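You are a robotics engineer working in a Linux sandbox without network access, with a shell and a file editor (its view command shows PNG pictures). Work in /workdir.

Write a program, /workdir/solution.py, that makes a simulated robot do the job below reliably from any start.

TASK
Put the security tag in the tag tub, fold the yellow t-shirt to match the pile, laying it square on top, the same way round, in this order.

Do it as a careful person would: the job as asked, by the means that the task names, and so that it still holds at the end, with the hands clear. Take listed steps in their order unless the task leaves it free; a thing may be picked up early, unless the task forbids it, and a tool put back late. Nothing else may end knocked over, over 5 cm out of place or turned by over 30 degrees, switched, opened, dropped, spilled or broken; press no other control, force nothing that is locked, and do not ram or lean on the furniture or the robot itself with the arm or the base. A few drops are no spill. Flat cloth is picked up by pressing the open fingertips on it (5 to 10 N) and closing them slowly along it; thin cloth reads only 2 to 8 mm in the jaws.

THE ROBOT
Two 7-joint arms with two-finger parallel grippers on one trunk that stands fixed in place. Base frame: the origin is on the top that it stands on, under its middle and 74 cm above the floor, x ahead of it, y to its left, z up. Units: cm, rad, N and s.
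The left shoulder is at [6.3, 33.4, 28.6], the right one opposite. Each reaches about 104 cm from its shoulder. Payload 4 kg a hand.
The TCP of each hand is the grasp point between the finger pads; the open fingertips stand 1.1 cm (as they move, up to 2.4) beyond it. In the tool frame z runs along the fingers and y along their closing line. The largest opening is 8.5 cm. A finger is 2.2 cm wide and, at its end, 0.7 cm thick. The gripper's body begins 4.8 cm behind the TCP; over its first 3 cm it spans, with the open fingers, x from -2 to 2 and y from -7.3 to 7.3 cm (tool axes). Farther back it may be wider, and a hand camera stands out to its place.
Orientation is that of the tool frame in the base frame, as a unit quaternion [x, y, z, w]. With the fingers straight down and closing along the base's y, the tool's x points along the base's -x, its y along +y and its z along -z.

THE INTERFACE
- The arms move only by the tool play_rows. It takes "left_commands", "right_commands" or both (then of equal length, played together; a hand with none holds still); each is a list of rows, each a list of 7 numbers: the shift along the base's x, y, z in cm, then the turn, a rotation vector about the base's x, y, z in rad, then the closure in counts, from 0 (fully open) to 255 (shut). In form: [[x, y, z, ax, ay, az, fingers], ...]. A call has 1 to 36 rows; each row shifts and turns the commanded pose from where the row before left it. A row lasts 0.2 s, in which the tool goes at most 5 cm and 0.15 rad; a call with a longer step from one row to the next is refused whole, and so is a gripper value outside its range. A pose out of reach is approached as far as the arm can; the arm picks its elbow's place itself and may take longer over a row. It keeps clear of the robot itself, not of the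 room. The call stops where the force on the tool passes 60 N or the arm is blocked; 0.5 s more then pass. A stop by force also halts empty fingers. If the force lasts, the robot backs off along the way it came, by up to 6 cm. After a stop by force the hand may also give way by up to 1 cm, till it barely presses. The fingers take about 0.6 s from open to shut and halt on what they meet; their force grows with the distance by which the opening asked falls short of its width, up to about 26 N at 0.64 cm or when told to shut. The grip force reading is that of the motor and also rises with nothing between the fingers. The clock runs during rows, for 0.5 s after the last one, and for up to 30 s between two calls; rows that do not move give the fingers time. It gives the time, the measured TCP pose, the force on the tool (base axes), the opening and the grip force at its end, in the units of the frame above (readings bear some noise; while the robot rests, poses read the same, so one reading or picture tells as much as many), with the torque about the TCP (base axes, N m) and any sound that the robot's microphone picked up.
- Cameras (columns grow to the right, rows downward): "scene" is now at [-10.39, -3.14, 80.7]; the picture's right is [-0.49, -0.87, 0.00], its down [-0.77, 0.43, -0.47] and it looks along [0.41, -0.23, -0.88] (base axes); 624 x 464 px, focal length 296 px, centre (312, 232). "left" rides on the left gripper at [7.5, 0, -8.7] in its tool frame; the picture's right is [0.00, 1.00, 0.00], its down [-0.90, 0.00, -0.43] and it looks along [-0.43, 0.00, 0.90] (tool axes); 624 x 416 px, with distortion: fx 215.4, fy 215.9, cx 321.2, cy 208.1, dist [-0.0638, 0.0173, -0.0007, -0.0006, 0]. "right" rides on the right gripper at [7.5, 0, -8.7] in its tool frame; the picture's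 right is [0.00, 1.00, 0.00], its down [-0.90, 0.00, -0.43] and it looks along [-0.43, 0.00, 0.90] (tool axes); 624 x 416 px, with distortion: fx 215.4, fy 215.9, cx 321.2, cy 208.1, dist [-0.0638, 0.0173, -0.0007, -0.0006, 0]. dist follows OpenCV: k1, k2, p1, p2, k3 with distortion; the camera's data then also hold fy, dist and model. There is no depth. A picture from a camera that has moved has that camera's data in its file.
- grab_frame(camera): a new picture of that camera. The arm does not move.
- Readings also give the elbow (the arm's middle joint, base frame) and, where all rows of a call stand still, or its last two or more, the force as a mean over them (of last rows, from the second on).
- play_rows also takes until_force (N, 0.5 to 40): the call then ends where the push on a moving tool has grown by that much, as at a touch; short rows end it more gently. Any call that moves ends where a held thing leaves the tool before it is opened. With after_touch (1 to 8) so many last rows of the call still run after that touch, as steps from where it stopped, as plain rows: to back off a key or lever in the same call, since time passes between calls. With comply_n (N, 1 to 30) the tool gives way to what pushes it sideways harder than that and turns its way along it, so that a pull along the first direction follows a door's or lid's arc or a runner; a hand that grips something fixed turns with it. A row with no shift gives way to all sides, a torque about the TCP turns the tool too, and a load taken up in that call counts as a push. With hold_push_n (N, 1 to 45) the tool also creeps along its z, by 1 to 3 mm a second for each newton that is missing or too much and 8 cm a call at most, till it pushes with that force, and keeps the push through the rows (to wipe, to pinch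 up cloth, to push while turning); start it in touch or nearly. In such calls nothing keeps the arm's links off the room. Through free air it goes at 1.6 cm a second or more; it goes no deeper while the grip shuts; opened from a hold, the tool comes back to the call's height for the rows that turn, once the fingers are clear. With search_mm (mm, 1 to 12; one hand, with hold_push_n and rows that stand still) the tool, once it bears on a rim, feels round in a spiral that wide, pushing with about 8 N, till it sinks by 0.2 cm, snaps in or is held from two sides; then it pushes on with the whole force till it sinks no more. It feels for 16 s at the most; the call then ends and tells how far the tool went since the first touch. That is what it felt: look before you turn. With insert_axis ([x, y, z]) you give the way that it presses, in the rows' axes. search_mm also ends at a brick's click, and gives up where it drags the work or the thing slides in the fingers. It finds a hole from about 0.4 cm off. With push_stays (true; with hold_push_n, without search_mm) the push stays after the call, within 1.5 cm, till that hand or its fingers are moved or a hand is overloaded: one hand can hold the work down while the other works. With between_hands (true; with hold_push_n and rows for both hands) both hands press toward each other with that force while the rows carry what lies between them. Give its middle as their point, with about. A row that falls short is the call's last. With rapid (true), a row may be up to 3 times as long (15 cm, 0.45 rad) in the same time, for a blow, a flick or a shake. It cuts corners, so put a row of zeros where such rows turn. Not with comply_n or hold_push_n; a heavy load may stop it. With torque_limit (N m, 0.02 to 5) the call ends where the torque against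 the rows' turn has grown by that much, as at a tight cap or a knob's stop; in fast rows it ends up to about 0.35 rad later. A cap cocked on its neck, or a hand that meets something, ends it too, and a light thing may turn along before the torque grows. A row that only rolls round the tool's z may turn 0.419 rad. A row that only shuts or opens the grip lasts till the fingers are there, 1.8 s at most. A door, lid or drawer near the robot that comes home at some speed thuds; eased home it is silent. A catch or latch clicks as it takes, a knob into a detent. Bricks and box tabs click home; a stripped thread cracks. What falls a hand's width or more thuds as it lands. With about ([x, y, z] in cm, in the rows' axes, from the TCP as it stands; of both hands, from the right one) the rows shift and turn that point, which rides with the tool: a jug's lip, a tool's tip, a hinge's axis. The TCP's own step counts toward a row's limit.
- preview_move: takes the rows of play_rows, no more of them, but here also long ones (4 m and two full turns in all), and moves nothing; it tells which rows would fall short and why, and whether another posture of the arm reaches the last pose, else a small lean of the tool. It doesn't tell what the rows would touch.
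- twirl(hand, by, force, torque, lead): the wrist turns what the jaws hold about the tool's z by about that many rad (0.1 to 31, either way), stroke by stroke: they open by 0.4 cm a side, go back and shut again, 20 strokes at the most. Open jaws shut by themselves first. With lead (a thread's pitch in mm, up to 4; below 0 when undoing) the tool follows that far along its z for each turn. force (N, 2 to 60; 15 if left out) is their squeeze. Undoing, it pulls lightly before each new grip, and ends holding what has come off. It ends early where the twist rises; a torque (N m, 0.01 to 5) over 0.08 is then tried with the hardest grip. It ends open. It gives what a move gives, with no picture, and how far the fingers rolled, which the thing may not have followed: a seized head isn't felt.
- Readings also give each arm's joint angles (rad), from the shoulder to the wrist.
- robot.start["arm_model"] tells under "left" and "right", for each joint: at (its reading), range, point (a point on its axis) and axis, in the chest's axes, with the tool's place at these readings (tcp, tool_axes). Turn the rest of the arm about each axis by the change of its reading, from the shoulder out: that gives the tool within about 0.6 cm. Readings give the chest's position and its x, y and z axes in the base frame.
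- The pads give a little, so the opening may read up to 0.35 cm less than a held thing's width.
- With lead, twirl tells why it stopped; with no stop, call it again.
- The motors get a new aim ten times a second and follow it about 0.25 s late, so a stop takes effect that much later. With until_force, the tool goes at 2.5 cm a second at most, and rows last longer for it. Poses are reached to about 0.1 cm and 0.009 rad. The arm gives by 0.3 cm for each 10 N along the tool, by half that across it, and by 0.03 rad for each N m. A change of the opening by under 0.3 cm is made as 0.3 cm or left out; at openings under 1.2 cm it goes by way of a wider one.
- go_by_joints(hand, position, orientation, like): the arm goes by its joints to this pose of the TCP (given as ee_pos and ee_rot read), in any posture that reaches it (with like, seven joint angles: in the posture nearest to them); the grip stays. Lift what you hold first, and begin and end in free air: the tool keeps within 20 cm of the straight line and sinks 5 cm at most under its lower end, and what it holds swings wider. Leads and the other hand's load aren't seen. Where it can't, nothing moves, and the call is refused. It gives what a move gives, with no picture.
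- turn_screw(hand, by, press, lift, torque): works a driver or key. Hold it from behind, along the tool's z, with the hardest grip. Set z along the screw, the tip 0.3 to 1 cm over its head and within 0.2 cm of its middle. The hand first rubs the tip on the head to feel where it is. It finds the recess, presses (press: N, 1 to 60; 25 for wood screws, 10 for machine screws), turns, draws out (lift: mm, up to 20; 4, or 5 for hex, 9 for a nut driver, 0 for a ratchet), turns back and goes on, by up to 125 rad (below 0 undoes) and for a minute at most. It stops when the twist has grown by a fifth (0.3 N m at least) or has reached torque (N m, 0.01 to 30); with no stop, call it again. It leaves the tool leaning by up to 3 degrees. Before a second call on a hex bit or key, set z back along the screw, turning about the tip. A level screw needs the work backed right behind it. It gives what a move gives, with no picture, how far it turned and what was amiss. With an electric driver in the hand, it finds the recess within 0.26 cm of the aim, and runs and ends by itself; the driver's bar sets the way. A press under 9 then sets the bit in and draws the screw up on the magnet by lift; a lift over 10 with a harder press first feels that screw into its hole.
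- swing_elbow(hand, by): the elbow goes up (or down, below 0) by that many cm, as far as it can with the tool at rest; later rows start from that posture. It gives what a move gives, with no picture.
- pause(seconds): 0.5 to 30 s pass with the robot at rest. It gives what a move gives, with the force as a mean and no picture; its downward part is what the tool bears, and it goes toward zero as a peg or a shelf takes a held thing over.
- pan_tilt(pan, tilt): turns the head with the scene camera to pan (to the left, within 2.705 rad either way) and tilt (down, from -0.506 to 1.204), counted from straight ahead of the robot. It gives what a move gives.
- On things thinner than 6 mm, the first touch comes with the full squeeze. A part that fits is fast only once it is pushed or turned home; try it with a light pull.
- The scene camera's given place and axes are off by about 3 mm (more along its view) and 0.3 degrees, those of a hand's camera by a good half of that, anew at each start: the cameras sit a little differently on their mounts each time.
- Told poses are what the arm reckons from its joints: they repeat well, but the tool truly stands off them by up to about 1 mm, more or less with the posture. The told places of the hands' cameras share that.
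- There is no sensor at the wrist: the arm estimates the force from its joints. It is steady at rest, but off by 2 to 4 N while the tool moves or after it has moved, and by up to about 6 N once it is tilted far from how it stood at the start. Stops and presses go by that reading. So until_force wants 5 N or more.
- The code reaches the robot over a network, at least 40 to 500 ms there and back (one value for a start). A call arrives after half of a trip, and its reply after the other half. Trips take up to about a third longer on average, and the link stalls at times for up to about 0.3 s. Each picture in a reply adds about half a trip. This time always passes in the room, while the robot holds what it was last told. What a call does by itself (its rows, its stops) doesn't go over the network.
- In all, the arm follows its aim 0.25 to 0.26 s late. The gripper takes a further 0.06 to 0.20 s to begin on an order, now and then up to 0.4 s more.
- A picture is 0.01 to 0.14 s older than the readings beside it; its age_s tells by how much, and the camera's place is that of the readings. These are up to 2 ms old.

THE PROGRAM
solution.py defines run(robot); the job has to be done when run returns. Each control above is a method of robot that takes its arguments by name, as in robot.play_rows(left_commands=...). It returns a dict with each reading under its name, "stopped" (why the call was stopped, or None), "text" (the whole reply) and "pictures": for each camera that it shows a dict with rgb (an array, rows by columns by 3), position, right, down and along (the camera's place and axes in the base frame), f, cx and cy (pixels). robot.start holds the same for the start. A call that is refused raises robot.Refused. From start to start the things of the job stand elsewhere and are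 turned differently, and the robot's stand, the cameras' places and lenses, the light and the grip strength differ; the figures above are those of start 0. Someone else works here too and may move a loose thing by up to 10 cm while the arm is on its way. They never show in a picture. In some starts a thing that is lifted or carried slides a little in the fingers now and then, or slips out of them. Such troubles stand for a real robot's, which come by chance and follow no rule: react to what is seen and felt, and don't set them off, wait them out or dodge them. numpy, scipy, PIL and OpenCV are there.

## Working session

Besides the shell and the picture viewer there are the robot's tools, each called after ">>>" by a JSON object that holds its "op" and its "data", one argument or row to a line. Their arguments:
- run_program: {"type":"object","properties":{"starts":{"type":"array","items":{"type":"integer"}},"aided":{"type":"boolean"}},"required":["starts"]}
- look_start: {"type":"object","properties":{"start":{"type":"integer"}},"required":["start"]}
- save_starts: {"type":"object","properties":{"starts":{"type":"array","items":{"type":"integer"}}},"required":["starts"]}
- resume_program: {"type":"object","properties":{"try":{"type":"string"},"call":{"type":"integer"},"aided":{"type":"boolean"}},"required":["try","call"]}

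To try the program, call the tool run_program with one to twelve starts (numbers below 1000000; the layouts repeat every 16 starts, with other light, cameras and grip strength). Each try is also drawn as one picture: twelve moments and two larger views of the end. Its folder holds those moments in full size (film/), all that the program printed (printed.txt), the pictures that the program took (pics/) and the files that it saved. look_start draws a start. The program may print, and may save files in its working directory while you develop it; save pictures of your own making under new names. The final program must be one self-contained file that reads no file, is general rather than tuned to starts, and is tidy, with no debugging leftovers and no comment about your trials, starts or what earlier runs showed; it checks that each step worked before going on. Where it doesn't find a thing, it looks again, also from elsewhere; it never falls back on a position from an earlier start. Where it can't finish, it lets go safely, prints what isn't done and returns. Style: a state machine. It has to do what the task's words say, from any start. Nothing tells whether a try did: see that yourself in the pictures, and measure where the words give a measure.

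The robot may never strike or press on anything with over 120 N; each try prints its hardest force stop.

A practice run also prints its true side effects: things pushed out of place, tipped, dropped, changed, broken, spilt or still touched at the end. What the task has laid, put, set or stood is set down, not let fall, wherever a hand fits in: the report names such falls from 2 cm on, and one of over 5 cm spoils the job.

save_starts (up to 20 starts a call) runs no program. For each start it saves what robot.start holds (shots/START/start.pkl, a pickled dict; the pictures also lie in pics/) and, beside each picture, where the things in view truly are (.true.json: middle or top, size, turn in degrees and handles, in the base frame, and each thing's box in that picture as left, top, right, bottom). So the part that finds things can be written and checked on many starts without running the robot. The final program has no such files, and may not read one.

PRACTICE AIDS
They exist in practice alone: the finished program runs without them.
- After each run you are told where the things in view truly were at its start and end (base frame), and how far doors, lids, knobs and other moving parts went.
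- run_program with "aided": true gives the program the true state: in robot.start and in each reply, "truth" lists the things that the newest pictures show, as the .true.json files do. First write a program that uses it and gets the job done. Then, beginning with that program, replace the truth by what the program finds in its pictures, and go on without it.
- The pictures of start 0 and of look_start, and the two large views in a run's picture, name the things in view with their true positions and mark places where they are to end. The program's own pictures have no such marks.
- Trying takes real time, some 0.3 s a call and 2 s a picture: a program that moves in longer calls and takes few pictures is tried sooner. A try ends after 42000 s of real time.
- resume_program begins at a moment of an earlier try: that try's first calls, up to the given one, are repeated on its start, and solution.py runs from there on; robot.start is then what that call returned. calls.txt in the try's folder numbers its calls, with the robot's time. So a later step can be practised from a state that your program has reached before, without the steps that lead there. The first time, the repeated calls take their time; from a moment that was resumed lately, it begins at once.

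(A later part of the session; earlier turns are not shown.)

```bash
cd /workdir && ls && cat mk.sh && wc -l src/*.py dev/*.py && cat src/a_base.py
```

```text
cam.py
crop.py
dev
mk.sh
mont.py
ov.py
pics
runs
shots
solution.py
src
start0
v
#!/bin/bash
cd /workdir
cat src/a_base.py src/b_see.py src/c_job.py > solution.py
if [ -n "$1" ]; then cat dev/spy.py dev/$1.py >> solution.py; fi
   306 src/a_base.py
   224 src/b_see.py
   523 src/c_job.py
    25 dev/d1.py
    18 dev/e1.py
    14 dev/e2.py
    18 dev/e3.py
    12 dev/e4.py
    33 dev/e5.py
    50 dev/e6.py
   139 dev/e7.py
   157 dev/e8.py
    13 dev/e9.py
   165 dev/lib0.py
   179 dev/lib1.py
    67 dev/mock.py
    62 dev/spy.py
    26 dev/t_heap.py
    34 dev/t_see.py
  2065 total
"""Puts the security tag in its tub, then folds the t-shirt and lays it on the pile.

Lengths are in cm and angles in degrees, in the base frame. A hand's pose is told by the place of
its closed fingertips, its yaw (the way along the width of the pads, at right angles to the closing
line) and its lean (the way in which the fingers point away from straight down).
"""
from collections import Counter
from dataclasses import dataclass

import cv2
import numpy as np
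from scipy.optimize import least_squares
from scipy.spatial.transform import Rotation

HANDS = ('left', 'right')
SIDE = {'left': 1, 'right': -1}
OTHER = {'left': 'right', 'right': 'left'}
ACROSS = np.array([0.0, 1.0])

# The robot.
SHOULDER = {hand: np.array([6.0, 33.0 * SIDE[hand], 28.6]) for hand in HANDS}
TIP = 2.4                       # closed fingertips beyond the TCP
WRIST = 33.35                   # wrist centre behind the closed fingertips
SPAN = (26.5, 70.0)             # usable distance from shoulder to wrist
TWIST = 122.0                   # usable yaw to either side of the wrist's middle
MAST_RADIUS, ARM_RADIUS = 5.5, 5.5
# Balls (x, y, z from the fingertips, radius) that cover hand, camera and wrist.
HAND_BALLS = np.array([[0, 4.5, -7, 2.3], [0, -4.5, -7, 2.3], [0, 0, -13, 4.5], [7.5, 0, -11, 2.8],
                       [-6, 0, -12, 2.0], [0, 0, -20, 4.7], [5.5, 0, -20, 3.5], [0, 0, -27, 4.7]])

# The things: the corners of one half of the outline, along and across, and the height.
TAG_SHAPE = ([(-2.7, 1.0), (2.7, 1.0)], 1.5)
TUB_SHAPE = ([(-5.4, 4.6), (-4.6, 5.4), (4.6, 5.4), (5.4, 4.6)], 5.0)
PILE_SHAPE = ([(-10.3, 7.4), (-9.4, 8.3), (8.6, 8.5), (10.9, 4.9)], 6.3)
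PILE_LENGTH, PILE_WIDTH, PILE_TOP = 21.0, 17.0, PILE_SHAPE[1]


class Trouble(Exception):
    """A move did not end where it was meant to."""


# ---------------------------------------------------------------- geometry

def wrap(angle):
    return (angle + 180.0) % 360.0 - 180.0


def unit(angle):
    return np.stack([np.cos(np.radians(angle)), np.sin(np.radians(angle))], -1)


def heading(vector):
    vector = np.asarray(vector)
    return np.degrees(np.arctan2(vector[..., 1], vector[..., 0]))


def norm(vector):
    return np.linalg.norm(vector, axis=-1)


def excess(value):
    return np.maximum(value, 0.0)


def tilting(lean):
    lean = np.radians(lean)
    return Rotation.from_rotvec(np.stack([lean[..., 1], -lean[..., 0], 0 * lean[..., 0]], -1))


def orientation(yaw, lean):
    return tilting(lean) * Rotation.from_euler('z', yaw, degrees=True) * Rotation.from_quat([0, 1, 0, 0])


def yaw_and_lean(rotation):
    axis = rotation.apply([0, 0, 1])
    lean = unit(heading(axis)) * np.degrees(np.arccos(np.clip(-axis[2], -1, 1)))
    return np.degrees((orientation(0, lean).inv() * rotation).as_rotvec()[2]) * -1, lean


def finger_axis(lean):
    lean = np.radians(lean)
    angle = norm(lean)[..., None]
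    return np.concatenate([lean * np.sinc(angle / np.pi), -np.cos(angle)], -1)


def closure(opening):
    """Gripper counts for an opening; 0 shuts with full force."""
    if opening <= 0:
        return 255
    return float(np.interp(opening, [0, 2.7, 4.5, 5.2, 8.5], [228, 172, 120, 100, 0]))


def shortening(opening):
    """How far the fingertips draw back as they open."""
    return float(np.interp(opening, [0, 2, 3.5, 5.2, 7, 8.5], [0, 0.02, 0.1, 0.3, 0.75, 1.3]))


# ---------------------------------------------------------------- reach

LEANS = np.array([(a, b) for a in range(-72, 73, 2) for b in range(-72, 73, 2) if np.hypot(a, b) <= 72], float)


def middle_yaw(hand, tip, lean):
    """The yaw at which the last joint stands in the middle of its range."""
    wrist = np.asarray(tip[:3], float) - WRIST * finger_axis(lean)
    return heading(wrist - SHOULDER[hand]) + 180.0


def strain(hand, tip, leans):
    """For each lean, by how much the arm would be out of reach or too near to the robot itself."""
    shoulder = SHOULDER[hand]
    axes = finger_axis(leans)
    wrists = tip - WRIST * axes
    span = norm(wrists - shoulder)
    total = excess(SPAN[0] - span) + excess(span - SPAN[1])
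    for back, radius in ((6, 4), (12, 6), (20, 6), (27, 5), (WRIST, 5.5)):
        spots = tip - back * axes
        own = np.hypot(norm(spots[:, :2] - shoulder[:2]), excess(spots[:, 2] - 33))
        other = norm(spots[:, :2] - SHOULDER[OTHER[hand]][:2])
        total += excess(radius + MAST_RADIUS + 0.5 - norm(spots[:, :2]))
        total += excess(radius + ARM_RADIUS + 0.5 - own) + excess(radius + ARM_RADIUS + 2 - other)
    arm = wrists[:, :2] - shoulder[:2]
    share = np.clip(-(arm @ shoulder[:2]) / np.maximum(norm(arm) ** 2, 1e-6), 0, 1)
    total += excess(2 * MAST_RADIUS - norm(shoulder[:2] + share[:, None] * arm))
    return total + 20 * ((wrists[:, 0] < shoulder[0]) & (wrists[:, 1] * SIDE[hand] < 0))


def reachable_lean(hand, tip, wish=(0, 0), stiff=None):
    """The lean nearest to the wish that the arm can take; changes along the heading `stiff` count more."""
    wish = np.asarray(wish, float)
    leans = np.vstack([wish, LEANS])
    cost = norm(leans - wish) + 40 * strain(hand, np.asarray(tip[:3], float), leans)
    if stiff is not None:
        cost += 3 * np.abs((leans - wish) @ unit(stiff))
    return leans[np.argmin(cost)]


def easier_yaw(hand, tip, yaw, lean=None):
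    """Of a yaw and its opposite, the one that twists the wrist less."""
    middle = middle_yaw(hand, tip, reachable_lean(hand, tip) if lean is None else lean)
    return middle + wrap(2 * (yaw - middle)) / 2


def plan_grip(hand, tip, yaws, posts=()):
    """The cheapest (cost, yaw, lean) for the fingertips at `tip`, clear of posts (xy, radius, height)."""
    tip = np.asarray(tip, float)
    posts = [((0, 0), MAST_RADIUS, 99), *((SHOULDER[h][:2], ARM_RADIUS, 35) for h in HANDS), *posts]
    leans = LEANS[norm(LEANS) <= 52]
    base = norm(leans) + 40 * strain(hand, tip, leans)
    middle = middle_yaw(hand, tip, leans)
    plans = []
    for yaw in yaws:
        twist = np.abs(wrap(yaw - middle))
        cost = base + 2 * np.abs(leans @ unit(yaw + 90)) + 0.05 * twist + 3 * excess(twist - TWIST)
        balls = tip + np.einsum('nij,kj->nki', orientation(yaw, leans).as_matrix(), HAND_BALLS[:, :3])
        radii = HAND_BALLS[:, 3] + 1.0
        cost += 20 * excess(radii - balls[..., 2]).sum(1)
        for centre, radius, height in posts:
            gap = np.hypot(excess(norm(balls[..., :2] - centre) - radius), excess(balls[..., 2] - height))
            cost += 20 * excess(radii - gap).sum(1)
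        plans.append((cost.min(), yaw, leans[np.argmin(cost)]))
    return min(plans, key=lambda plan: plan[0])


# ---------------------------------------------------------------- motion

@dataclass
class To:
    """A waypoint; what is left out stays as it is. The lean is a wish unless `exact` is set."""
    at: object = None
    z: float = None
    by: object = None
    yaw: float = None
    lean: object = None
    opening: float = None
    exact: bool = False


class Arms:
    """Moves the hands along waypoints. A state is [x, y, z, yaw, lean x, lean y, closure]."""

    def __init__(self, robot):
        self.robot = robot
        self.reading = dict(robot.start)
        self.state, self.wish = {}, {}
        for hand in HANDS:
            gripping = self.reading[hand + '_finger_force'] > 15
            self.state[hand] = np.array([*self.pose(hand), closure(0 if gripping else self.opening(hand))])
            self.wish[hand] = self.state[hand][4:6].copy()

    def call(self, control, **arguments):
        reply = getattr(self.robot, control)(**arguments)
        self.reading.update(reply)
        return reply

    def opening(self, hand):
        return self.reading[hand + '_grip_width']

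    def tip(self, hand):
        return self.state[hand][:3].copy()

    def yaw(self, hand):
        return self.state[hand][3]

    def lean(self, hand):
        return self.state[hand][4:6].copy()

    def pose(self, hand):
        """The measured pose, with the yaw counted on as far as the wrist is wound."""
        yaw, lean = yaw_and_lean(Rotation.from_quat(self.reading[hand + '_ee_rot']))
        tip = np.array(self.reading[hand + '_ee_pos']) + TIP * finger_axis(lean)
        wound = middle_yaw(hand, tip, lean) - SIDE[hand] * np.degrees(self.reading[hand + '_joint angles'][6])
        return np.array([*tip, wound + wrap(yaw - wound), *lean])

    def targets(self, hand, waypoints):
        states = [self.state[hand].copy()]
        for point in waypoints:
            state = states[-1].copy()
            if point.at is not None:
                state[:len(point.at)] = point.at
            if point.z is not None:
                state[2] = point.z
            if point.by is not None:
                state[:3] += point.by
            if point.lean is not None:
                state[4:6] = self.wish[hand] = np.array(point.lean, float)
            if not point.exact:
                state[4:6] = reachable_lean(hand, state, self.wish[hand])
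            if point.yaw is not None:
                middle = middle_yaw(hand, state, state[4:6])
                state[3] = middle + wrap(point.yaw - middle)
            if point.opening is not None:
                state[6] = closure(point.opening)
            states.append(state)
        return states

    @staticmethod
    def rows(states):
        turns = [orientation(state[3], state[4:6]) for state in states]
        places = [state[:3] - TIP * finger_axis(state[4:6]) for state in states]
        return [[*map(float, places[i] - places[i - 1]), *map(float, (turns[i] * turns[i - 1].inv()).as_rotvec()),
                 int(round(states[i][6]))] for i in range(1, len(states))]

    def move(self, paths, step=4.5, least=1, **options):
        """Plays the hands' waypoints together, with at most `step` cm a row and `least` rows a leg."""
        targets = {hand: self.targets(hand, path) for hand, path in paths.items()}
        legs = max(map(len, targets.values())) - 1
        steps, counts = np.broadcast_to(step, legs), np.broadcast_to(least, legs)
        tracks = {hand: [states[0]] for hand, states in targets.items()}
        for leg in range(legs):
            ends = {hand: (states[min(leg, len(states) - 1)], states[min(leg + 1, len(states) - 1)])
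                    for hand, states in targets.items()}
            count = max(counts[leg], *(int(np.ceil(max(norm(b[:3] - a[:3]) / steps[leg],
                                                       norm(b[3:6] - a[3:6]) / 8.4) - 1e-6))
                                       for a, b in ends.values()))
            while True:
                parts = {hand: list(np.linspace(a, b, count + 1)) for hand, (a, b) in ends.items()}
                if all(norm(row[:3]) < 4.95 and norm(row[3:6]) < 0.149
                       for part in parts.values() for row in self.rows(part)):
                    break
                count += 1
            for hand, part in parts.items():
                tracks[hand] += part[1:]
        total = max(map(len, tracks.values())) - 1
        for first in range(0, total, 36):
            self.play({hand: track[first:first + 37] for hand, track in tracks.items()}, options)

    def play(self, tracks, options):
        reply = self.call('play_rows', **{hand + '_commands': self.rows(track) for hand, track in tracks.items()},
                          **options)
        misses = []
        for hand, track in tracks.items():
            state, pose = track[-1].copy(), self.pose(hand)
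            miss = norm(state[:3] - pose[:3])
            pressing = norm(self.reading[hand + '_force']) > 4
            if reply['stopped'] or miss > (1.5 if pressing else 0.4):
                state[:6] = pose
            self.state[hand] = state
            misses.append(miss)
        if max(misses) > 2.5 or (reply['stopped'] and 'until_force' not in options):
            raise Trouble(reply['stopped'] or f'a hand stopped {max(misses):.1f} cm short')

    def go(self, hand, *waypoints, **settings):
        self.move({hand: waypoints}, **settings)

    def unwind(self, hand):
        """Brings an empty arm in free air back to its plain elbow-up posture, if it has left it."""
        tip, yaw, lean = self.tip(hand), self.yaw(hand), self.lean(hand)
        middle = middle_yaw(hand, tip, lean)
        plain = [-SIDE[hand] * np.radians(middle - 180), 0.3, 0, 1.4, 0, 1.4,
                 -SIDE[hand] * np.radians(wrap(yaw - middle))]
        joints = self.reading[hand + '_joint angles']
        if max(abs(joints[i] - plain[i]) for i in (0, 2, 4, 6)) < 1.2:
            return
        try:
            self.call('go_by_joints', hand=hand, position=[float(v) for v in tip - TIP * finger_axis(lean)],
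                      orientation=[float(v) for v in orientation(yaw, lean).as_quat()],
                      like=[float(v) for v in plain])
        except self.robot.Refused:
            return
        self.state[hand][:6] = self.pose(hand)

    def look(self, camera, height=0.0):
        return View(self.call('grab_frame', camera=camera)['pictures'][camera], height)
```

```bash
cd /workdir && cat src/b_see.py
```

```text
# ---------------------------------------------------------------- seeing

CELL = 0.2
CELLS = np.stack(np.meshgrid(np.arange(-16, 72, CELL), np.arange(-86, 86, CELL), indexing='ij'), -1)


def disc(radius):
    return cv2.getStructuringElement(cv2.MORPH_ELLIPSE, (2 * round(radius / CELL) + 1,) * 2)


def grown(mask, radius):
    return cv2.dilate(mask.astype(np.uint8), disc(radius)) > 0


def opened(mask, radius):
    return cv2.morphologyEx(mask.astype(np.uint8), cv2.MORPH_OPEN, disc(radius)) > 0


def closed(mask, radius):
    return cv2.morphologyEx(mask.astype(np.uint8), cv2.MORPH_CLOSE, disc(radius)) > 0


def area(mask):
    return np.count_nonzero(mask) * CELL ** 2


def filled(mask, convex=False):
    outlines = cv2.findContours(mask.astype(np.uint8), cv2.RETR_EXTERNAL, cv2.CHAIN_APPROX_SIMPLE)[0]
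    if convex and outlines:
        outlines = [cv2.convexHull(np.vstack(outlines))]
    return cv2.drawContours(np.zeros(mask.shape, np.uint8), outlines, -1, 1, cv2.FILLED) > 0


def blobs(mask, smallest, largest=np.inf):
    """The connected parts of a mask whose area lies in a range, the biggest first."""
    _, labels, stats, _ = cv2.connectedComponentsWithStats(mask.astype(np.uint8))
    areas = stats[:, cv2.CC_STAT_AREA] * CELL ** 2
    return [labels == i for i in np.argsort(-areas) if i and smallest <= areas[i] <= largest]


def near(centre, radius):
    return norm(CELLS - np.asarray(centre)[:2]) <= radius


class View:
    """A picture cast onto a level plane, sorted into the colours of the things."""

    def __init__(self, picture, height=0.0):
        self.picture, self.height = picture, height
        self.eye = np.array(picture['position'], float)
        rays = np.dstack([CELLS, np.full(CELLS.shape[:2], height)]) - self.eye
        depth = rays @ np.array(picture['along'])
        x, y = (rays @ np.array(picture[axis]) / np.maximum(depth, 1.0) for axis in ('right', 'down'))
        k1, k2, p1, p2, k3 = picture.get('dist', (0, 0, 0, 0, 0))
        square = np.minimum(x * x + y * y, 6.0)
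        gain = 1 + k1 * square + k2 * square ** 2 + k3 * square ** 3
        x, y = (x * gain + 2 * p1 * x * y + p2 * (square + 2 * x * x),
                y * gain + 2 * p2 * x * y + p1 * (square + 2 * y * y))
        columns = (picture['cx'] + picture['f'] * x - 0.5).astype(np.float32)
        rows = (picture['cy'] + picture.get('fy', picture['f']) * y - 0.5).astype(np.float32)
        rgb = cv2.GaussianBlur(np.asarray(picture['rgb'], np.float32), (3, 3), 0.6)
        self.rgb = cv2.remap(rgb, columns, rows, cv2.INTER_LINEAR) * (depth > 1.0)[..., None]
        red, green, blue = np.moveaxis(self.rgb, -1, 0) + 1.0
        self.lit = self.rgb.max(-1) > 35
        self.bright = red
        self.blueness = np.log(blue / red)
        self.red = self.lit & (green < 0.6 * red) & (blue < 0.6 * red)
        self.yellow = self.lit & (blue < 0.52 * red) & (green >= 0.6 * red) & (green < 1.1 * red)
        bluish = self.lit & (self.blueness > -0.05) & (CELLS[..., 0] > 0) & (CELLS[..., 0] < 38)
        self.table_blue = np.median(self.blueness[bluish]) if bluish.any() else 0.15
        self.table = self.lit & (self.blueness > self.table_blue - 0.11)

    def on_table(self, blob):
        """The share of a blob's surroundings that is table."""
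        return self.table[grown(blob, 2.0) & ~filled(grown(blob, 1.0))].mean()

    def print_on(self, blob):
        """The blue print that a yellow blob shows."""
        return filled(blob) & self.lit & (self.blueness > 0.1)

    def lowered(self, points, z):
        """Where points that are seen on this plane lie if their height is z."""
        return self.eye[:2] + (points - self.eye[:2]) * (self.eye[2] - z) / (self.eye[2] - self.height)


@dataclass
class Box:
    centre: np.ndarray
    yaw: float
    misfit: float


def fit_box(view, blob, shape, yaws=range(0, 180, 30)):
    """The place at which an upright thing of that shape gives the outline of the blob."""
    half, height = shape
    corners = np.vstack([half, np.array(half) * (1, -1)])
    ways = unit(np.arange(0, 360, 10))
    seen = (CELLS[blob] @ ways.T).max(0)
    eye = view.eye

    def misfit(pose):
        foot = pose[:2] + corners @ np.array([unit(pose[2]), unit(pose[2] + 90)])
        outline = np.vstack([eye[:2] + (foot - eye[:2]) * (eye[2] - view.height) / (eye[2] - z)
                             for z in (0, height)])
        return (outline @ ways.T).max(0) - seen

    middle = view.lowered(CELLS[blob].mean(0), height / 2)
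    best = min((least_squares(misfit, [*middle, yaw], loss='soft_l1', f_scale=0.5, x_scale=[1, 1, 10])
                for yaw in yaws), key=lambda fit: fit.cost)
    return Box(best.x[:2], wrap(best.x[2]), float(np.sqrt(np.mean(best.fun ** 2))))


def best_of(boxes):
    return min((box for box in boxes if box is not None), key=lambda box: box.misfit, default=None)


def find_tub(view):
    shapes = [filled(blob, convex=True) for blob in blobs(closed(view.red, 0.6), 30, 600)]
    return best_of(fit_box(view, shape, TUB_SHAPE) for shape in shapes if view.on_table(shape) > 0.3)


def white_on_table(view):
    """What is both brighter and less blue than the table round it."""
    small = cv2.resize(view.bright, None, fx=0.2, fy=0.2, interpolation=cv2.INTER_AREA)
    level = cv2.resize(cv2.medianBlur(np.clip(small, 0, 255).astype(np.uint8), 13), view.bright.shape[::-1])
    pale = (view.blueness < view.table_blue - 0.07) & (view.blueness > -0.45)
    return pale & (view.bright > 1.22 * level) & ~grown(view.red | view.yellow, 0.5)


def find_tag(view, within=None):
    white = closed(white_on_table(view), 0.4)
    boxes = [fit_box(view, blob, TAG_SHAPE) for blob in blobs(white, 6, 45)
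             if view.on_table(blob) > 0.55 and (within is None or within[blob].any())]
    return best_of(box for box in boxes if box.misfit < 0.8)


def tub_holds_tag(view):
    for blob in blobs(closed(view.red, 0.6), 30, 600):
        inside = ~grown(~filled(blob, convex=True), 0.8)
        level = np.median(view.bright[blob])
        if blobs(opened(inside & (view.blueness > -0.45) & (view.bright > 0.7 * level), 0.5), 3.5, 40):
            return True
    return False


def garments(view):
    """The yellow things on the table."""
    return [blob for blob in blobs(opened(closed(view.yellow, 0.4), 0.4), 60) if view.on_table(blob) > 0.25]


def find_pile(view):
    """The pile, with its yaw toward the collar, which lies opposite the print."""
    boxes = []
    for blob in garments(view):
        mark = view.print_on(blob)
        if area(mark) > 6:
            box = fit_box(view, blob, PILE_SHAPE)
            away = box.centre - view.lowered(CELLS[mark].mean(0), PILE_TOP)
            boxes.append(fit_box(view, blob, PILE_SHAPE, heading(away) + np.array([-20, 0, 20])))
    return best_of(boxes)


def find_shirt(view, pile):
    """The biggest yellow thing on the table other than the pile."""
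    around = near(pile.centre, 7.0)
    return next((filled(blob) for blob in garments(view) if not blob[around].any()), None)


def find_ends(shirt):
    """The narrow ends that stick out of a heap, the longest first, each as (tip, heading inward)."""
    core = opened(shirt, 4.4)
    depth = cv2.distanceTransform((~core).astype(np.uint8), cv2.DIST_L2, 5) * CELL
    ends = []
    for lobe in blobs(shirt & (depth > 0.5), 1.5):
        points, longest = CELLS[lobe], depth[lobe].max()
        outer = points[depth[lobe] > 0.6 * longest].mean(0)
        inward = heading(CELLS[shirt & near(outer, 6.0)].mean(0) - outer)
        behind = np.percentile((points - outer) @ unit(inward), 2)
        ends.append((longest * np.sqrt(area(lobe)), outer + behind * unit(inward), inward))
    return [end[1:] for end in sorted(ends, key=lambda end: -end[0])]


def front_edge(view, y):
    """How far ahead the table ends, or the end of the view."""
    band = np.abs(CELLS[0, :, 1] - y) < 25
    clear = view.lit & ~grown(view.yellow | view.red, 1.0)
    profile = np.ma.median(np.ma.masked_array(view.blueness, ~clear)[:, band], axis=1).filled(view.table_blue)
    reach = round(2.0 / CELL)
    fall = np.convolve(profile, [-1] * reach + [1] * reach, 'same') / reach
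    xs = CELLS[:, 0, 0]
    fall[(xs < 30) | (xs > xs[-1] - 3)] = 0
    return xs[np.argmax(fall)] if fall.max() > 0.06 else xs[-1]


class Outline:
    """A shirt that lies along the lane: `down` runs from the collar, `across` from the neck's middle."""

    def __init__(self, mask, ahead):
        points = CELLS[mask]
        self.ahead = ahead
        along, across = points @ ahead, points @ ACROSS
        chest = np.median(across[along > along.max() - 12])
        self.collar = np.percentile(along[np.abs(across - chest) < 5], 99.7)
        neck = across[(along > self.collar - 1.6) & (np.abs(across - chest) < 9)]
        self.middle = (neck.min() + neck.max()) / 2
        self.down, self.across = self.collar - along, across - self.middle

    def spot(self, across, down):
        return self.ahead * (self.collar - down) + ACROSS * (self.middle + across)

    def extreme(self, side, first, last, slant=0.0):
        """The outermost (across, down) on one side between two levels; `slant` favours the collar."""
        band = (self.down > first) & (self.down < last)
        if not band.any():
            return 0.0, first
        score = side * self.across[band] - slant * self.down[band]
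        best = score > score.max() - 0.4
        return side * self.across[band][best].mean(), self.down[band][best].mean()

    def top(self, across):
        """The level at which the cloth begins."""
        return self.down[np.abs(self.across - across) < 0.8].min(initial=20.0)
```

```bash
cd /workdir && cat src/c_job.py
```

```text
# ---------------------------------------------------------------- the job

class Job:
    """A state machine: each state does one step, checks it and names the next state."""

    TRIES = 5                   # of any one state
    LANE = 22.0                 # room that the spread shirt needs to either side
    CUFF = 19.5                 # from the shirt's middle to a pinch on its stretched sleeve
    FOLD = 8.7                  # from the shirt's middle to its folded side
    SLEEVE_LEVEL = 6.0          # how far below the collar a folded sleeve is put down
    HOLD = 5.2                  # from the shirt's middle to a pinch on its shoulder
    BITE = 5.0                  # how deep that pinch reaches
    SPLAY = (26.0, 18.0)        # outward lean of the far and the near hand in it
    ROLL = 10.0                 # further outward lean that closes the hanging flaps
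    HEM_AT = 7.0                # where the hem is put down, from the pile's middle toward its collar
    COLLAR_AT = 8.0             # where the shoulder pinches are put down

    def __init__(self, robot):
        self.robot, self.arms = robot, Arms(robot)
        self.tries = Counter()
        self.tag = self.tub = self.pile = self.home = None
        self.scene_shifts = []
        self.tag_hand = None
        self.tag_done = self.shirt_done = False

    def run(self):
        state = 'survey'
        while state:
            self.tries[state] += 1
            if self.tries[state] > self.TRIES:
                state = self.give_up(state)
                continue
            try:
                state = getattr(self, state)()
            except (Trouble, self.robot.Refused) as trouble:
                print(f'{state}: {trouble}')
                state = self.recover(state)
        self.report()

    # -------- helpers

    def scene(self, height=0.5):
        """The head camera's view, shifted to agree with the hand cameras."""
        picture = dict(self.arms.call('grab_frame', camera='scene')['pictures']['scene'])
        if self.scene_shifts:
            picture['position'] = np.array(picture['position']) + (*np.mean(self.scene_shifts, 0), 0)
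        return View(picture, height)

    def compare(self, from_head, from_hand):
        if from_head and from_head.misfit < 0.7 and norm(from_hand.centre - from_head.centre) < 1.8:
            self.scene_shifts.append(from_hand.centre - from_head.centre)

    def park(self, *hands):
        """Takes empty hands out of the camera's way, to the sides."""
        hands = hands or HANDS
        self.arms.move({hand: [To(z=max(self.arms.tip(hand)[2], 17), lean=self.arms.lean(hand)),
                               To((34, 55 * SIDE[hand], 30), yaw=180, lean=(0, 0))] for hand in hands})
        for hand in hands:
            self.arms.unwind(hand)

    def look_down(self, hand, spot, z, height=0.0):
        """The view of a hand's camera from above a spot."""
        tip = (*spot, z)
        middle = middle_yaw(hand, tip, reachable_lean(hand, tip))
        self.arms.go(hand, To(tip, yaw=middle + np.clip(wrap(180 - middle), -50, 50), lean=(0, 0)))
        return self.arms.look(hand, height)

    def pinch(self, grips, opening=5.0):
        """Presses the open fingertips on the cloth and shuts them along it. grips: hand -> (xy, yaw, lean)."""
        approach, closing = {}, {}
        for hand, (spot, yaw, wish) in grips.items():
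            lean = reachable_lean(hand, (*spot, 0), wish, stiff=yaw + 90)
            axis = finger_axis(lean)
            rest = np.array([*spot, 1.1 * abs(axis[:2] @ unit(yaw)) - 0.05])
            skew = abs(axis[:2] @ unit(yaw + 90))

            def at(width, lift=0.0):
                return rest + axis * shortening(width) + (0, 0, lift + skew * (width / 2 + 0.7))

            approach[hand] = [To(at(opening, 9), yaw=yaw, lean=lean, opening=opening, exact=True),
                              To(at(opening, 1.2), exact=True)]
            closing[hand] = [To(at(opening), exact=True)]
            for i, width in enumerate(np.linspace(opening, 0, 6)[1:]):
                wiggle = (*(0.06 * (-1) ** i * unit(yaw)), 0)
                closing[hand].append(To(at(width) + wiggle, opening=width, exact=True))
            closing[hand].append(To(by=(0, 0, 0.15), exact=True))
        self.arms.move(approach)
        self.arms.move(closing, least=[2, 1, 1, 1, 1, 1, 2])
        return self.holding(*grips)

    def holding(self, *hands):
        return all(self.arms.state[hand][6] == 255 and self.arms.opening(hand) > 0.09 for hand in hands or HANDS)

    def let_go(self, ways, sweep=1.0):
        """Opens the pinches and lifts the fingers off the cloth. ways: hand -> level way to draw off."""
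        self.arms.move({hand: [To(by=(*(0.3 * way), 0.3), opening=2.6, exact=True),
                               To(by=(*(sweep * way), 1.5), exact=True),
                               To(by=(*way, 7), lean=self.arms.lean(hand))] for hand, way in ways.items()},
                       least=[3, 2, 2])

    def lane_spot(self, across, down):
        """A place in the lane, counted from where the collar is to lie."""
        return np.array([self.collar_x, self.lane_y + across]) - down * self.ahead

    def shirt(self, view):
        mask = find_shirt(view, self.pile)
        if mask is None:
            raise Trouble('the shirt is not to be seen')
        return mask

    # -------- finding the things

    def survey(self):
        self.park()
        self.arms.call('pan_tilt', pan=0.0, tilt=1.15)
        scene = self.scene(0.0)
        self.head_tag, self.head_tub = find_tag(scene), find_tub(scene)
        self.tag, self.tub, self.pile = self.head_tag, self.head_tub, find_pile(scene)
        lookouts = [(hand, spot) for spot in ((34, 55), (32, 15), (12, 62), (16, 12)) for hand in HANDS]
        for hand, (x, y) in lookouts:
            if self.tag and self.tub and self.pile and self.pile.misfit < 1.5:
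                break
            view = self.look_down(hand, (x, y * SIDE[hand]), 30)
            self.tag = self.tag or find_tag(view)
            self.tub = best_of([self.tub, find_tub(view)])
            self.pile = best_of([self.pile, find_pile(view)])
            self.park(hand)
        if not self.tub:
            return 'survey'
        self.edge = front_edge(scene, 0.0)
        return 'take_tag' if self.tag else 'check_tag'

    # -------- the tag

    def plan_tag(self, hand):
        """Cost, yaw, lean and opening of the best grip on the tag: by its sides, or else by its ends."""
        tip, posts = (*self.tag.centre, 0.5), [(self.tub.centre, 7.0, TUB_SHAPE[1])]
        sides = plan_grip(hand, tip, self.tag.yaw + np.array([0, 180]), posts)
        ends = plan_grip(hand, tip, self.tag.yaw + np.array([90, 270]), posts)
        return (*sides, 5.0) if sides[0] < ends[0] + 35 else (ends[0] + 35, *ends[1:], 8.2)

    def plan_tub(self, hand):
        return plan_grip(hand, (*self.tub.centre, 1.5), self.tub.yaw + np.arange(0, 360, 45))

    def take_tag(self):
        hand = self.tag_hand = min(HANDS, key=lambda h: self.plan_tag(h)[0] + self.plan_tub(h)[0])
        for _ in range(4):
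            _, yaw, lean, opening = self.plan_tag(hand)
            above = np.array([*self.tag.centre, 0.5]) - 6 * finger_axis(lean) + (0, 0, 7)
            self.arms.go(hand, To(above, z=max(self.arms.tip(hand)[2] - 8, above[2]), yaw=yaw, lean=lean),
                         To(above, opening=opening))
            seen = find_tag(self.arms.look(hand), near(self.tag.centre, 14))
            if seen is None:
                return 'survey'
            moved, self.tag = norm(seen.centre - self.tag.centre), seen
            if moved < 2.5:
                break
        self.compare(self.head_tag, self.tag)
        self.head_tag = None
        _, yaw, lean, opening = self.plan_tag(hand)
        axis = finger_axis(lean)
        lowest = 1.1 * abs(axis[:2] @ unit(yaw)) + (opening / 2 + 0.7) * abs(axis[:2] @ unit(yaw + 90))
        tip = np.array([*(self.tag.centre + 0.6 * axis[:2]), 0.3 + lowest])
        self.arms.go(hand, To(tip - 3 * axis + (0, 0, 3), yaw=yaw, lean=lean, opening=opening, exact=True),
                     To(tip, exact=True), least=[1, 3])
        self.arms.go(hand, To(z=0.3 + 0.6 * lowest, opening=0, exact=True), To(exact=True), least=[3, 2])
        self.tag_lean, self.tag_width = tilting(lean).inv(), self.arms.opening(hand)
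        self.tag_axis = orientation(yaw, lean).inv().apply([0, 0, 1])
        if not 1.2 < self.tag_width < 6.2:
            self.arms.go(hand, To(opening=opening, exact=True), To(z=16), least=[3, 1])
            return 'survey'
        self.arms.go(hand, To(by=-3 * axis + (0, 0, 3), exact=True), To(z=15))
        return 'place_tag'

    def place_tag(self):
        hand = self.tag_hand
        for _ in range(4):
            _, yaw, lean = self.plan_tub(hand)
            self.arms.go(hand, To((*self.tub.centre, 17), yaw=yaw, lean=(0, 0)))
            if self.arms.opening(hand) < 1.0:
                return 'survey'
            seen = find_tub(self.arms.look(hand))
            if seen is None:
                self.arms.go(hand, To(z=32))
                seen = find_tub(self.arms.look(hand)) or find_tub(self.scene(0.0))
            if seen is None:
                raise Trouble('the tub is not to be seen')
            moved, self.tub = norm(seen.centre - self.tub.centre), seen
            if moved < 2.5:
                break
        self.compare(self.head_tub, self.tub)
        self.head_tub = None
        _, yaw, lean = self.plan_tub(hand)
        axis = finger_axis(lean)
        tip = np.array([*(self.tub.centre + 2.2 * axis[:2]), 0.8])
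        self.arms.go(hand, To(tip + 7 * axis / axis[2] * (0.5, 0.5, 1), yaw=yaw, lean=lean, exact=True),
                     To(tip, z=4.0, exact=True))
        self.arms.go(hand, To(tip, exact=True), step=0.5, until_force=7)
        self.arms.go(hand, To(by=(0, 0, 0.3), opening=self.tag_width + 1.4, exact=True),
                     To(by=8 * axis / axis[2] * (0.5, 0.5, 1), exact=True), least=[4, 3])
        return 'check_tag'

    def check_tag(self):
        hand = self.tag_hand or min(HANDS, key=lambda h: self.plan_tub(h)[0])
        view = self.look_down(hand, self.tub.centre, 19)
        self.tub = find_tub(view) or self.tub
        self.tag_done = tub_holds_tag(view)
        self.park(hand)
        return 'plan_lane' if self.tag_done else 'survey'

    # -------- the pile

    def look_at_pile(self):
        """Measures the pile from above."""
        for z in (33, 38, 43):
            seen = find_pile(self.look_down(self.near, self.pile.centre, z))
            if seen:
                moved, self.pile = norm(seen.centre - self.pile.centre), seen
                if seen.misfit < 0.8 and moved < 6:
                    return
        raise Trouble('the pile is not to be seen')

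    def plan_lane(self):
        """Chooses the strip of table between tub and pile in which the shirt is laid out face down."""
        if not self.pile:
            return 'survey'
        side = np.sign(self.pile.centre[1] - self.tub.centre[1])
        self.near, self.far = HANDS if side > 0 else HANDS[::-1]
        self.look_at_pile()
        self.park(self.near)
        self.ahead = np.array([-np.sign(unit(self.pile.yaw)[0]), 0.0])
        self.first = 'left' if self.ahead[0] > 0 else 'right'
        self.collar_x = min(self.edge - 2.0, 41.0) if self.ahead[0] > 0 else 29.0
        low = side * self.tub.centre[1] + 7.0 + self.LANE
        high = side * self.pile.centre[1] - 11.0 - self.LANE
        self.lane_y = side * (np.clip(0.0, low, high) if low < high else (low + high) / 2)
        return 'take_sleeve'

    def push_pile(self, way, distance):
        """Slides the pile along one of its own axes, with the open fingertips against its lowest shirt."""
        if abs(distance) < 0.8:
            return
        hand, way, distance = self.near, way * np.sign(distance), abs(distance)
        half = (PILE_LENGTH if abs(way @ unit(self.pile.yaw)) > 0.7 else PILE_WIDTH) / 2
        touch = self.pile.centre - (half + 0.8) * way
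        yaw = easier_yaw(hand, (*(touch + way * distance / 2), 1), heading(way))

        def at(travel, lift=0.0):
            spot = touch + travel * way
            lean = reachable_lean(hand, (*spot, 1), 15 * way, stiff=heading(way) + 90)
            sideways = abs(finger_axis(lean)[:2] @ unit(yaw + 90))
            return To((*spot, 0.1 + 3.7 * sideways + lift), yaw=yaw, lean=lean, opening=6.0, exact=True)

        self.arms.go(hand, To(touch - 4.5 * way, z=20, yaw=yaw, lean=15 * way), at(-4.5, 9), at(-3.5))
        travels = np.linspace(-1.5, distance, int(distance // 4) + 2)
        self.arms.go(hand, *(at(travel) for travel in travels), step=1.4)
        self.arms.go(hand, at(distance - 3.5), at(distance - 4.5, 10), To(z=20))
        self.pile.centre = self.pile.centre + distance * way

    def fetch_pile(self):
        """Slides the pile to where both hands reach it, unless it lies there already."""
        self.look_at_pile()
        if self.home is None:
            self.home = Box(self.pile.centre.copy(), self.pile.yaw, 0.0)
        x, y = self.pile.centre
        side = SIDE[self.near]
        if x < 24 or side * y > 47:
            goal = np.array([30.0, side * min(side * y, max(43.0, side * self.lane_y + 32))])
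            along, across = unit(self.pile.yaw), unit(self.pile.yaw + 90)
            for way in (along, across):
                if abs((goal - self.pile.centre) @ way) > 2.5:
                    self.push_pile(way, (goal - self.pile.centre) @ way)
            self.look_at_pile()
        self.park(self.near)
        return 'take_shoulders'

    def return_pile(self):
        """Slides the pile back to where it lay."""
        if self.home and norm(self.home.centre - self.pile.centre) > 2.0:
            for turn in (90, 0):
                way = unit(self.home.yaw + turn)
                self.push_pile(way, (self.home.centre - self.pile.centre) @ way)
            self.look_down(self.near, self.pile.centre, 36)
        return 'finish'

    # -------- spreading the shirt

    def take_sleeve(self):
        """Pinches the cuff that sticks out of the heap."""
        hand = self.first
        ends = find_ends(self.shirt(self.scene()))
        if not ends:
            return 'take_sleeve'
        tip, inward = ends[0]
        spot = tip + 1.2 * unit(inward)
        self.turn = wrap(self.trailing() + 85 - inward)
        wanted = 195 + wrap(2 * (inward + 15 + self.turn - 195)) / 2 - self.turn
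        _, yaw, lean = plan_grip(hand, (*spot, 0.5), [wanted], [])
        for slack in (15, 30, 45):
            options = [plan_grip(hand, (*spot, 0.5), [wanted + d], []) for d in (0, -slack, slack)]
            cost, yaw, lean = min(options, key=lambda plan: plan[0] + 0.3 * abs(plan[1] - wanted))
            if cost < 45:
                break
        self.arms.go(hand, To((*spot, 18), yaw=yaw, lean=lean))
        if self.pinch({hand: (spot, yaw, lean)}):
            return 'take_other_sleeve'
        self.let_go({hand: -unit(inward)})
        self.park(hand)
        return 'take_sleeve'

    def trailing(self):
        """The heading from the hand that holds the first sleeve toward the other one."""
        return -90.0 * SIDE[self.first]

    def take_other_sleeve(self):
        """Hangs the shirt by its cuff, trails it on the table and pinches the cuff at the far end."""
        hand, other, side = self.first, OTHER[self.first], SIDE[self.first]
        x, y = 30.0, self.lane_y
        start = self.arms.tip(hand)
        self.arms.go(hand, To(start + (max(18 - start[0], 0) / 2 + 2, 0, 22)),
                     To((x, y - 13 * side, 49.5), yaw=self.arms.yaw(hand) + self.turn, lean=(0, 0)), To(),
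                     least=[5, 7, 5])
        if not self.holding(hand):
            raise Trouble('the sleeve slipped')
        self.arms.go(hand, *(To((x, y + across * side, z)) for across, z in ((-13, 44), (-5, 39.5), (5, 33.5), (17, 22.5))),
                     step=3.5)
        mask = self.shirt(self.scene())
        points = CELLS[mask]
        reach = points @ unit(self.trailing())
        outer = points[reach > reach.max() - 1.5].mean(0)
        inward = heading(CELLS[mask & near(outer, 5.0)].mean(0) - outer)
        spot = outer + 0.8 * unit(inward)
        yaw = easier_yaw(other, (*spot, 0), inward)
        self.arms.go(other, To((*spot, 16), yaw=yaw, lean=(0, 0)))
        if self.pinch({other: (spot, yaw, (0, 0))}):
            self.turn = wrap(self.trailing() + 180 - inward)
            return 'spread'
        self.let_go({other: -unit(inward)})
        self.park(other)
        self.turn = 0.0
        return 'take_other_sleeve'

    def spread(self):
        """Stretches the shirt between its cuffs and lays it down, hem first."""
        first, second = self.first, OTHER[self.first]
        lifts = {first: 0.0, second: 6.5}

        def both(*points):
            return {hand: [To((*self.lane_spot(SIDE[hand] * half, down), z + share * lifts[hand]), lean=(0, 0))
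                           for down, z, half, share in points] for hand in HANDS}

        paths = both((-1.5, 33.5, 20, 1), (-1.5, 33.5, 20, 1))
        for hand, z, half, turn in ((first, 31, 17, 0.0), (second, 20, 14, self.turn)):
            paths[hand].insert(0, To((31, self.lane_y + SIDE[hand] * half, z), lean=(0, 0)))
            yaw = self.arms.yaw(hand) + (turn if hand == second else -90)
            middle = middle_yaw(hand, paths[hand][1].at, np.zeros(2))
            paths[hand][1].yaw = middle + np.clip(wrap(yaw - middle), -100, 100)
        self.arms.move(paths, step=4, least=[1, 1, 3])
        if not self.holding():
            raise Trouble('a sleeve slipped')
        self.arms.move(both((-0.5, 27.5, 20, 1), (4.5, 23, 20, 1), (13, 18.5, 20, 1), (19, 13, 19, 0.8),
                            (21, 6.5, 16, 0.4), (21.5, 1.5, 14, 0)), step=3.5)
        self.let_go({hand: SIDE[hand] * ACROSS for hand in HANDS}, sweep=0.3)
        self.park()
        return 'take_hem'

    def take_hem(self):
        """Pinches both corners of the hem."""
        points = CELLS[self.shirt(self.scene())]
        corners = {}
        for hand in HANDS:
            score = points @ (self.ahead + 0.8 * SIDE[hand] * ACROSS)
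            corners[hand] = points[score > score.max() - 0.3].mean(0)
        hem = corners['left'] - corners['right']
        if not 25 < norm(hem) < 35:
            return 'take_sleeve'
        along = hem / norm(hem)
        outward = np.array([along[1], -along[0]]) * self.ahead[0]
        self.hem_half = norm(hem) / 2 - 1.3
        grips = {hand: (corners[hand] - 1.4 * SIDE[hand] * along - 0.8 * outward,
                        heading(SIDE[hand] * along), (0, 0)) for hand in HANDS}
        if self.pinch(grips):
            return 'lay_flat'
        self.let_go({hand: outward for hand in HANDS})
        self.park()
        return 'take_hem'

    def lay_flat(self):
        """Hangs the shirt by its hem and lays it face down, collar first; the rest is gathered behind."""
        def both(*points):
            return {hand: [To((*self.lane_spot(SIDE[hand] * self.hem_half, down), z),
                              yaw=180 - 90 * SIDE[hand], lean=-lean * self.ahead)
                           for down, z, lean in points] for hand in HANDS}

        self.arms.move(both((11, 12, 0), (13, 32, 0), (9, 44, 0), (-3, 44, 0), (-3, 44, 0)), step=4,
                       least=[1, 1, 1, 1, 3])
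        if not self.holding():
            raise Trouble('the hem slipped')
        self.arms.move(both((0, 42, 0), (2, 40.5, 0), (22, 20.5, 8), (26.5, 12.5, 20), (23, 7, 20), (26, 2, 20)),
                       step=[1.8, 1.8, 1.8, 3, 3, 3])
        self.let_go({hand: SIDE[hand] * 0.1 * ACROSS for hand in HANDS})
        self.park()
        return 'fold_sides'

    # -------- folding

    def fold_over(self, hand, outline, reach, level, makes_way=None):
        """Carries a pinch that is `reach` from the shirt's middle over to make the side fold."""
        side = SIDE[hand]
        start = self.arms.tip(hand)
        end = np.array([*outline.spot(side * (2 * self.FOLD + 1.1 - reach), level), 2.0])
        rise = 0.72 * (reach - self.FOLD)
        lean = 25 * side * ACROSS
        paths = {hand: [To(start + share * (end - start) + (0, 0, height * rise), lean=share * lean)
                        for share, height in ((0.12, 0.55), (0.35, 0.92), (0.6, 0.95), (0.85, 0.5), (1, 0))]}
        if makes_way:
            paths[makes_way] = [To(lean=share * lean) for share in (0.3, 0.6, 0.9)]
        self.arms.move(paths, step=3)
        self.let_go({hand: -0.5 * side * ACROSS})

    def fold_sides(self):
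        """Draws both sleeves out and folds each side over the back."""
        outline = Outline(self.shirt(self.scene()), self.ahead)
        cuffs = {hand: outline.extreme(SIDE[hand], 3, 17, slant=0.35) for hand in HANDS}
        grips = {hand: (outline.spot(SIDE[hand] * (out - 0.7), down + 1.0), 180, (0, 0))
                 for hand, (out, down) in cuffs.items()}
        if not self.pinch(grips, opening=4.0):
            self.let_go({hand: SIDE[hand] * ACROSS for hand in HANDS})
            self.park()
            return 'fold_sides'
        self.arms.move({hand: [To((*outline.spot(SIDE[hand] * self.CUFF, 8.0), 2.0), lean=(0, 0))] for hand in HANDS},
                       step=1.5, least=3)
        self.fold_over(self.near, outline, self.CUFF, self.SLEEVE_LEVEL, makes_way=self.far)
        self.park(self.near)
        self.fold_over(self.far, outline, self.CUFF, self.SLEEVE_LEVEL)
        self.park(self.far)
        return 'fetch_pile'

    def splay(self, hand, across, more=0.0):
        """The lean with which a hand keeps clear of the other one beside it."""
        return -SIDE[hand] * across * (self.SPLAY[hand == self.near] + more)

    def take_shoulders(self):
        """Pinches each shoulder together with the flap that lies on it."""
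        outline = Outline(self.shirt(self.scene()), self.ahead)
        self.hold_yaw = 180 + 90 * SIDE[self.near]
        grips = {}
        for hand in HANDS:
            across = SIDE[hand] * self.HOLD
            spot = outline.spot(across, (self.BITE - 1.2) / 2)
            grips[hand] = (spot, self.hold_yaw, self.splay(hand, ACROSS))
        self.arms.move({hand: [To((*(spot + 4 * SIDE[hand] * ACROSS), 15), yaw=yaw, lean=lean)]
                        for hand, (spot, yaw, lean) in grips.items()})
        if self.pinch(grips, opening=self.BITE + 1.2):
            return 'hang'
        self.let_go({hand: self.ahead for hand in HANDS})
        self.park()
        return 'take_shoulders'

    def carry(self, points, **settings):
        """Moves both shoulder pinches together. points: (middle, z, way across, further outward lean)."""
        self.arms.move({hand: [To((*(middle + SIDE[hand] * (self.HOLD + 0.1) * across), z),
                                  yaw=self.hold_yaw + wrap(heading(across) - 90), lean=self.splay(hand, across, more))
                               for middle, z, across, more in points] for hand in HANDS}, **settings)

    def hang(self):
        """Lifts the shirt by its shoulders till it hangs free."""
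        middle = (self.arms.tip('left') + self.arms.tip('right'))[:2] / 2
        self.carry([(middle - down * self.ahead, z, ACROSS, share * self.ROLL) for down, z, share in
                    ((2, 8, 0.3), (7, 20, 1), (10, 34, 1), (8, 47, 1), (8, 47, 1))], step=4, least=[1, 1, 1, 1, 3])
        if not self.holding():
            raise Trouble('a shoulder slipped')
        return 'lay_on_pile'

    def lay_on_pile(self):
        """Lays the lower half on the pile and turns the upper half over on it."""
        collar = unit(self.pile.yaw)
        across = unit(self.pile.yaw + 90) * np.sign(collar[0])
        middle = (self.arms.tip('left') + self.arms.tip('right'))[:2] / 2

        def over(*points):
            return [(self.pile.centre + along * collar, PILE_TOP + z, across, self.ROLL) for along, z in points]

        start = over((self.HEM_AT, 41))[0]
        self.carry([((middle + start[0]) / 2 + (4, 0), 47.5, ACROSS, self.ROLL), start, start], step=3.5,
                   least=[1, 1, 5])
        hem = self.HEM_AT
        self.carry(over((hem - 1, 38), (hem - 4, 35), (hem - 10, 29.5), (hem - 16, 24), (hem - 17.5, 21.5)), step=2.2)
        end = self.COLLAR_AT
        self.carry(over((end - 15, 19.5), (end - 10, 16), (end - 4.5, 10), (end - 1, 4.8), (end, 2.8)), step=2.2)
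        self.let_go({hand: collar for hand in HANDS})
        self.arms.move({hand: [To(by=(*(6 * SIDE[hand] * across), 6))] for hand in HANDS})
        self.park(self.far)
        return 'inspect'

    def inspect(self):
        """Measures the folded shirt from above."""
        self.look_down(self.near, self.pile.centre, 36, PILE_TOP + 1.5)
        self.shirt_done = True
        return 'return_pile'

    # -------- ending

    def recover(self, state):
        """Puts down what is held and names the state with which to begin again."""
        return None

    def give_up(self, state):
        print(f'{state}: no success in {self.TRIES} tries')
        return None

    def finish(self):
        self.park()

    def report(self):
        if not self.tag_done:
            print('Not done: the tag is not in the tub.')
        if not self.shirt_done:
            print('Not done: the shirt does not lie neatly folded on the pile.')


def run(robot):
    Job(robot).run()
```

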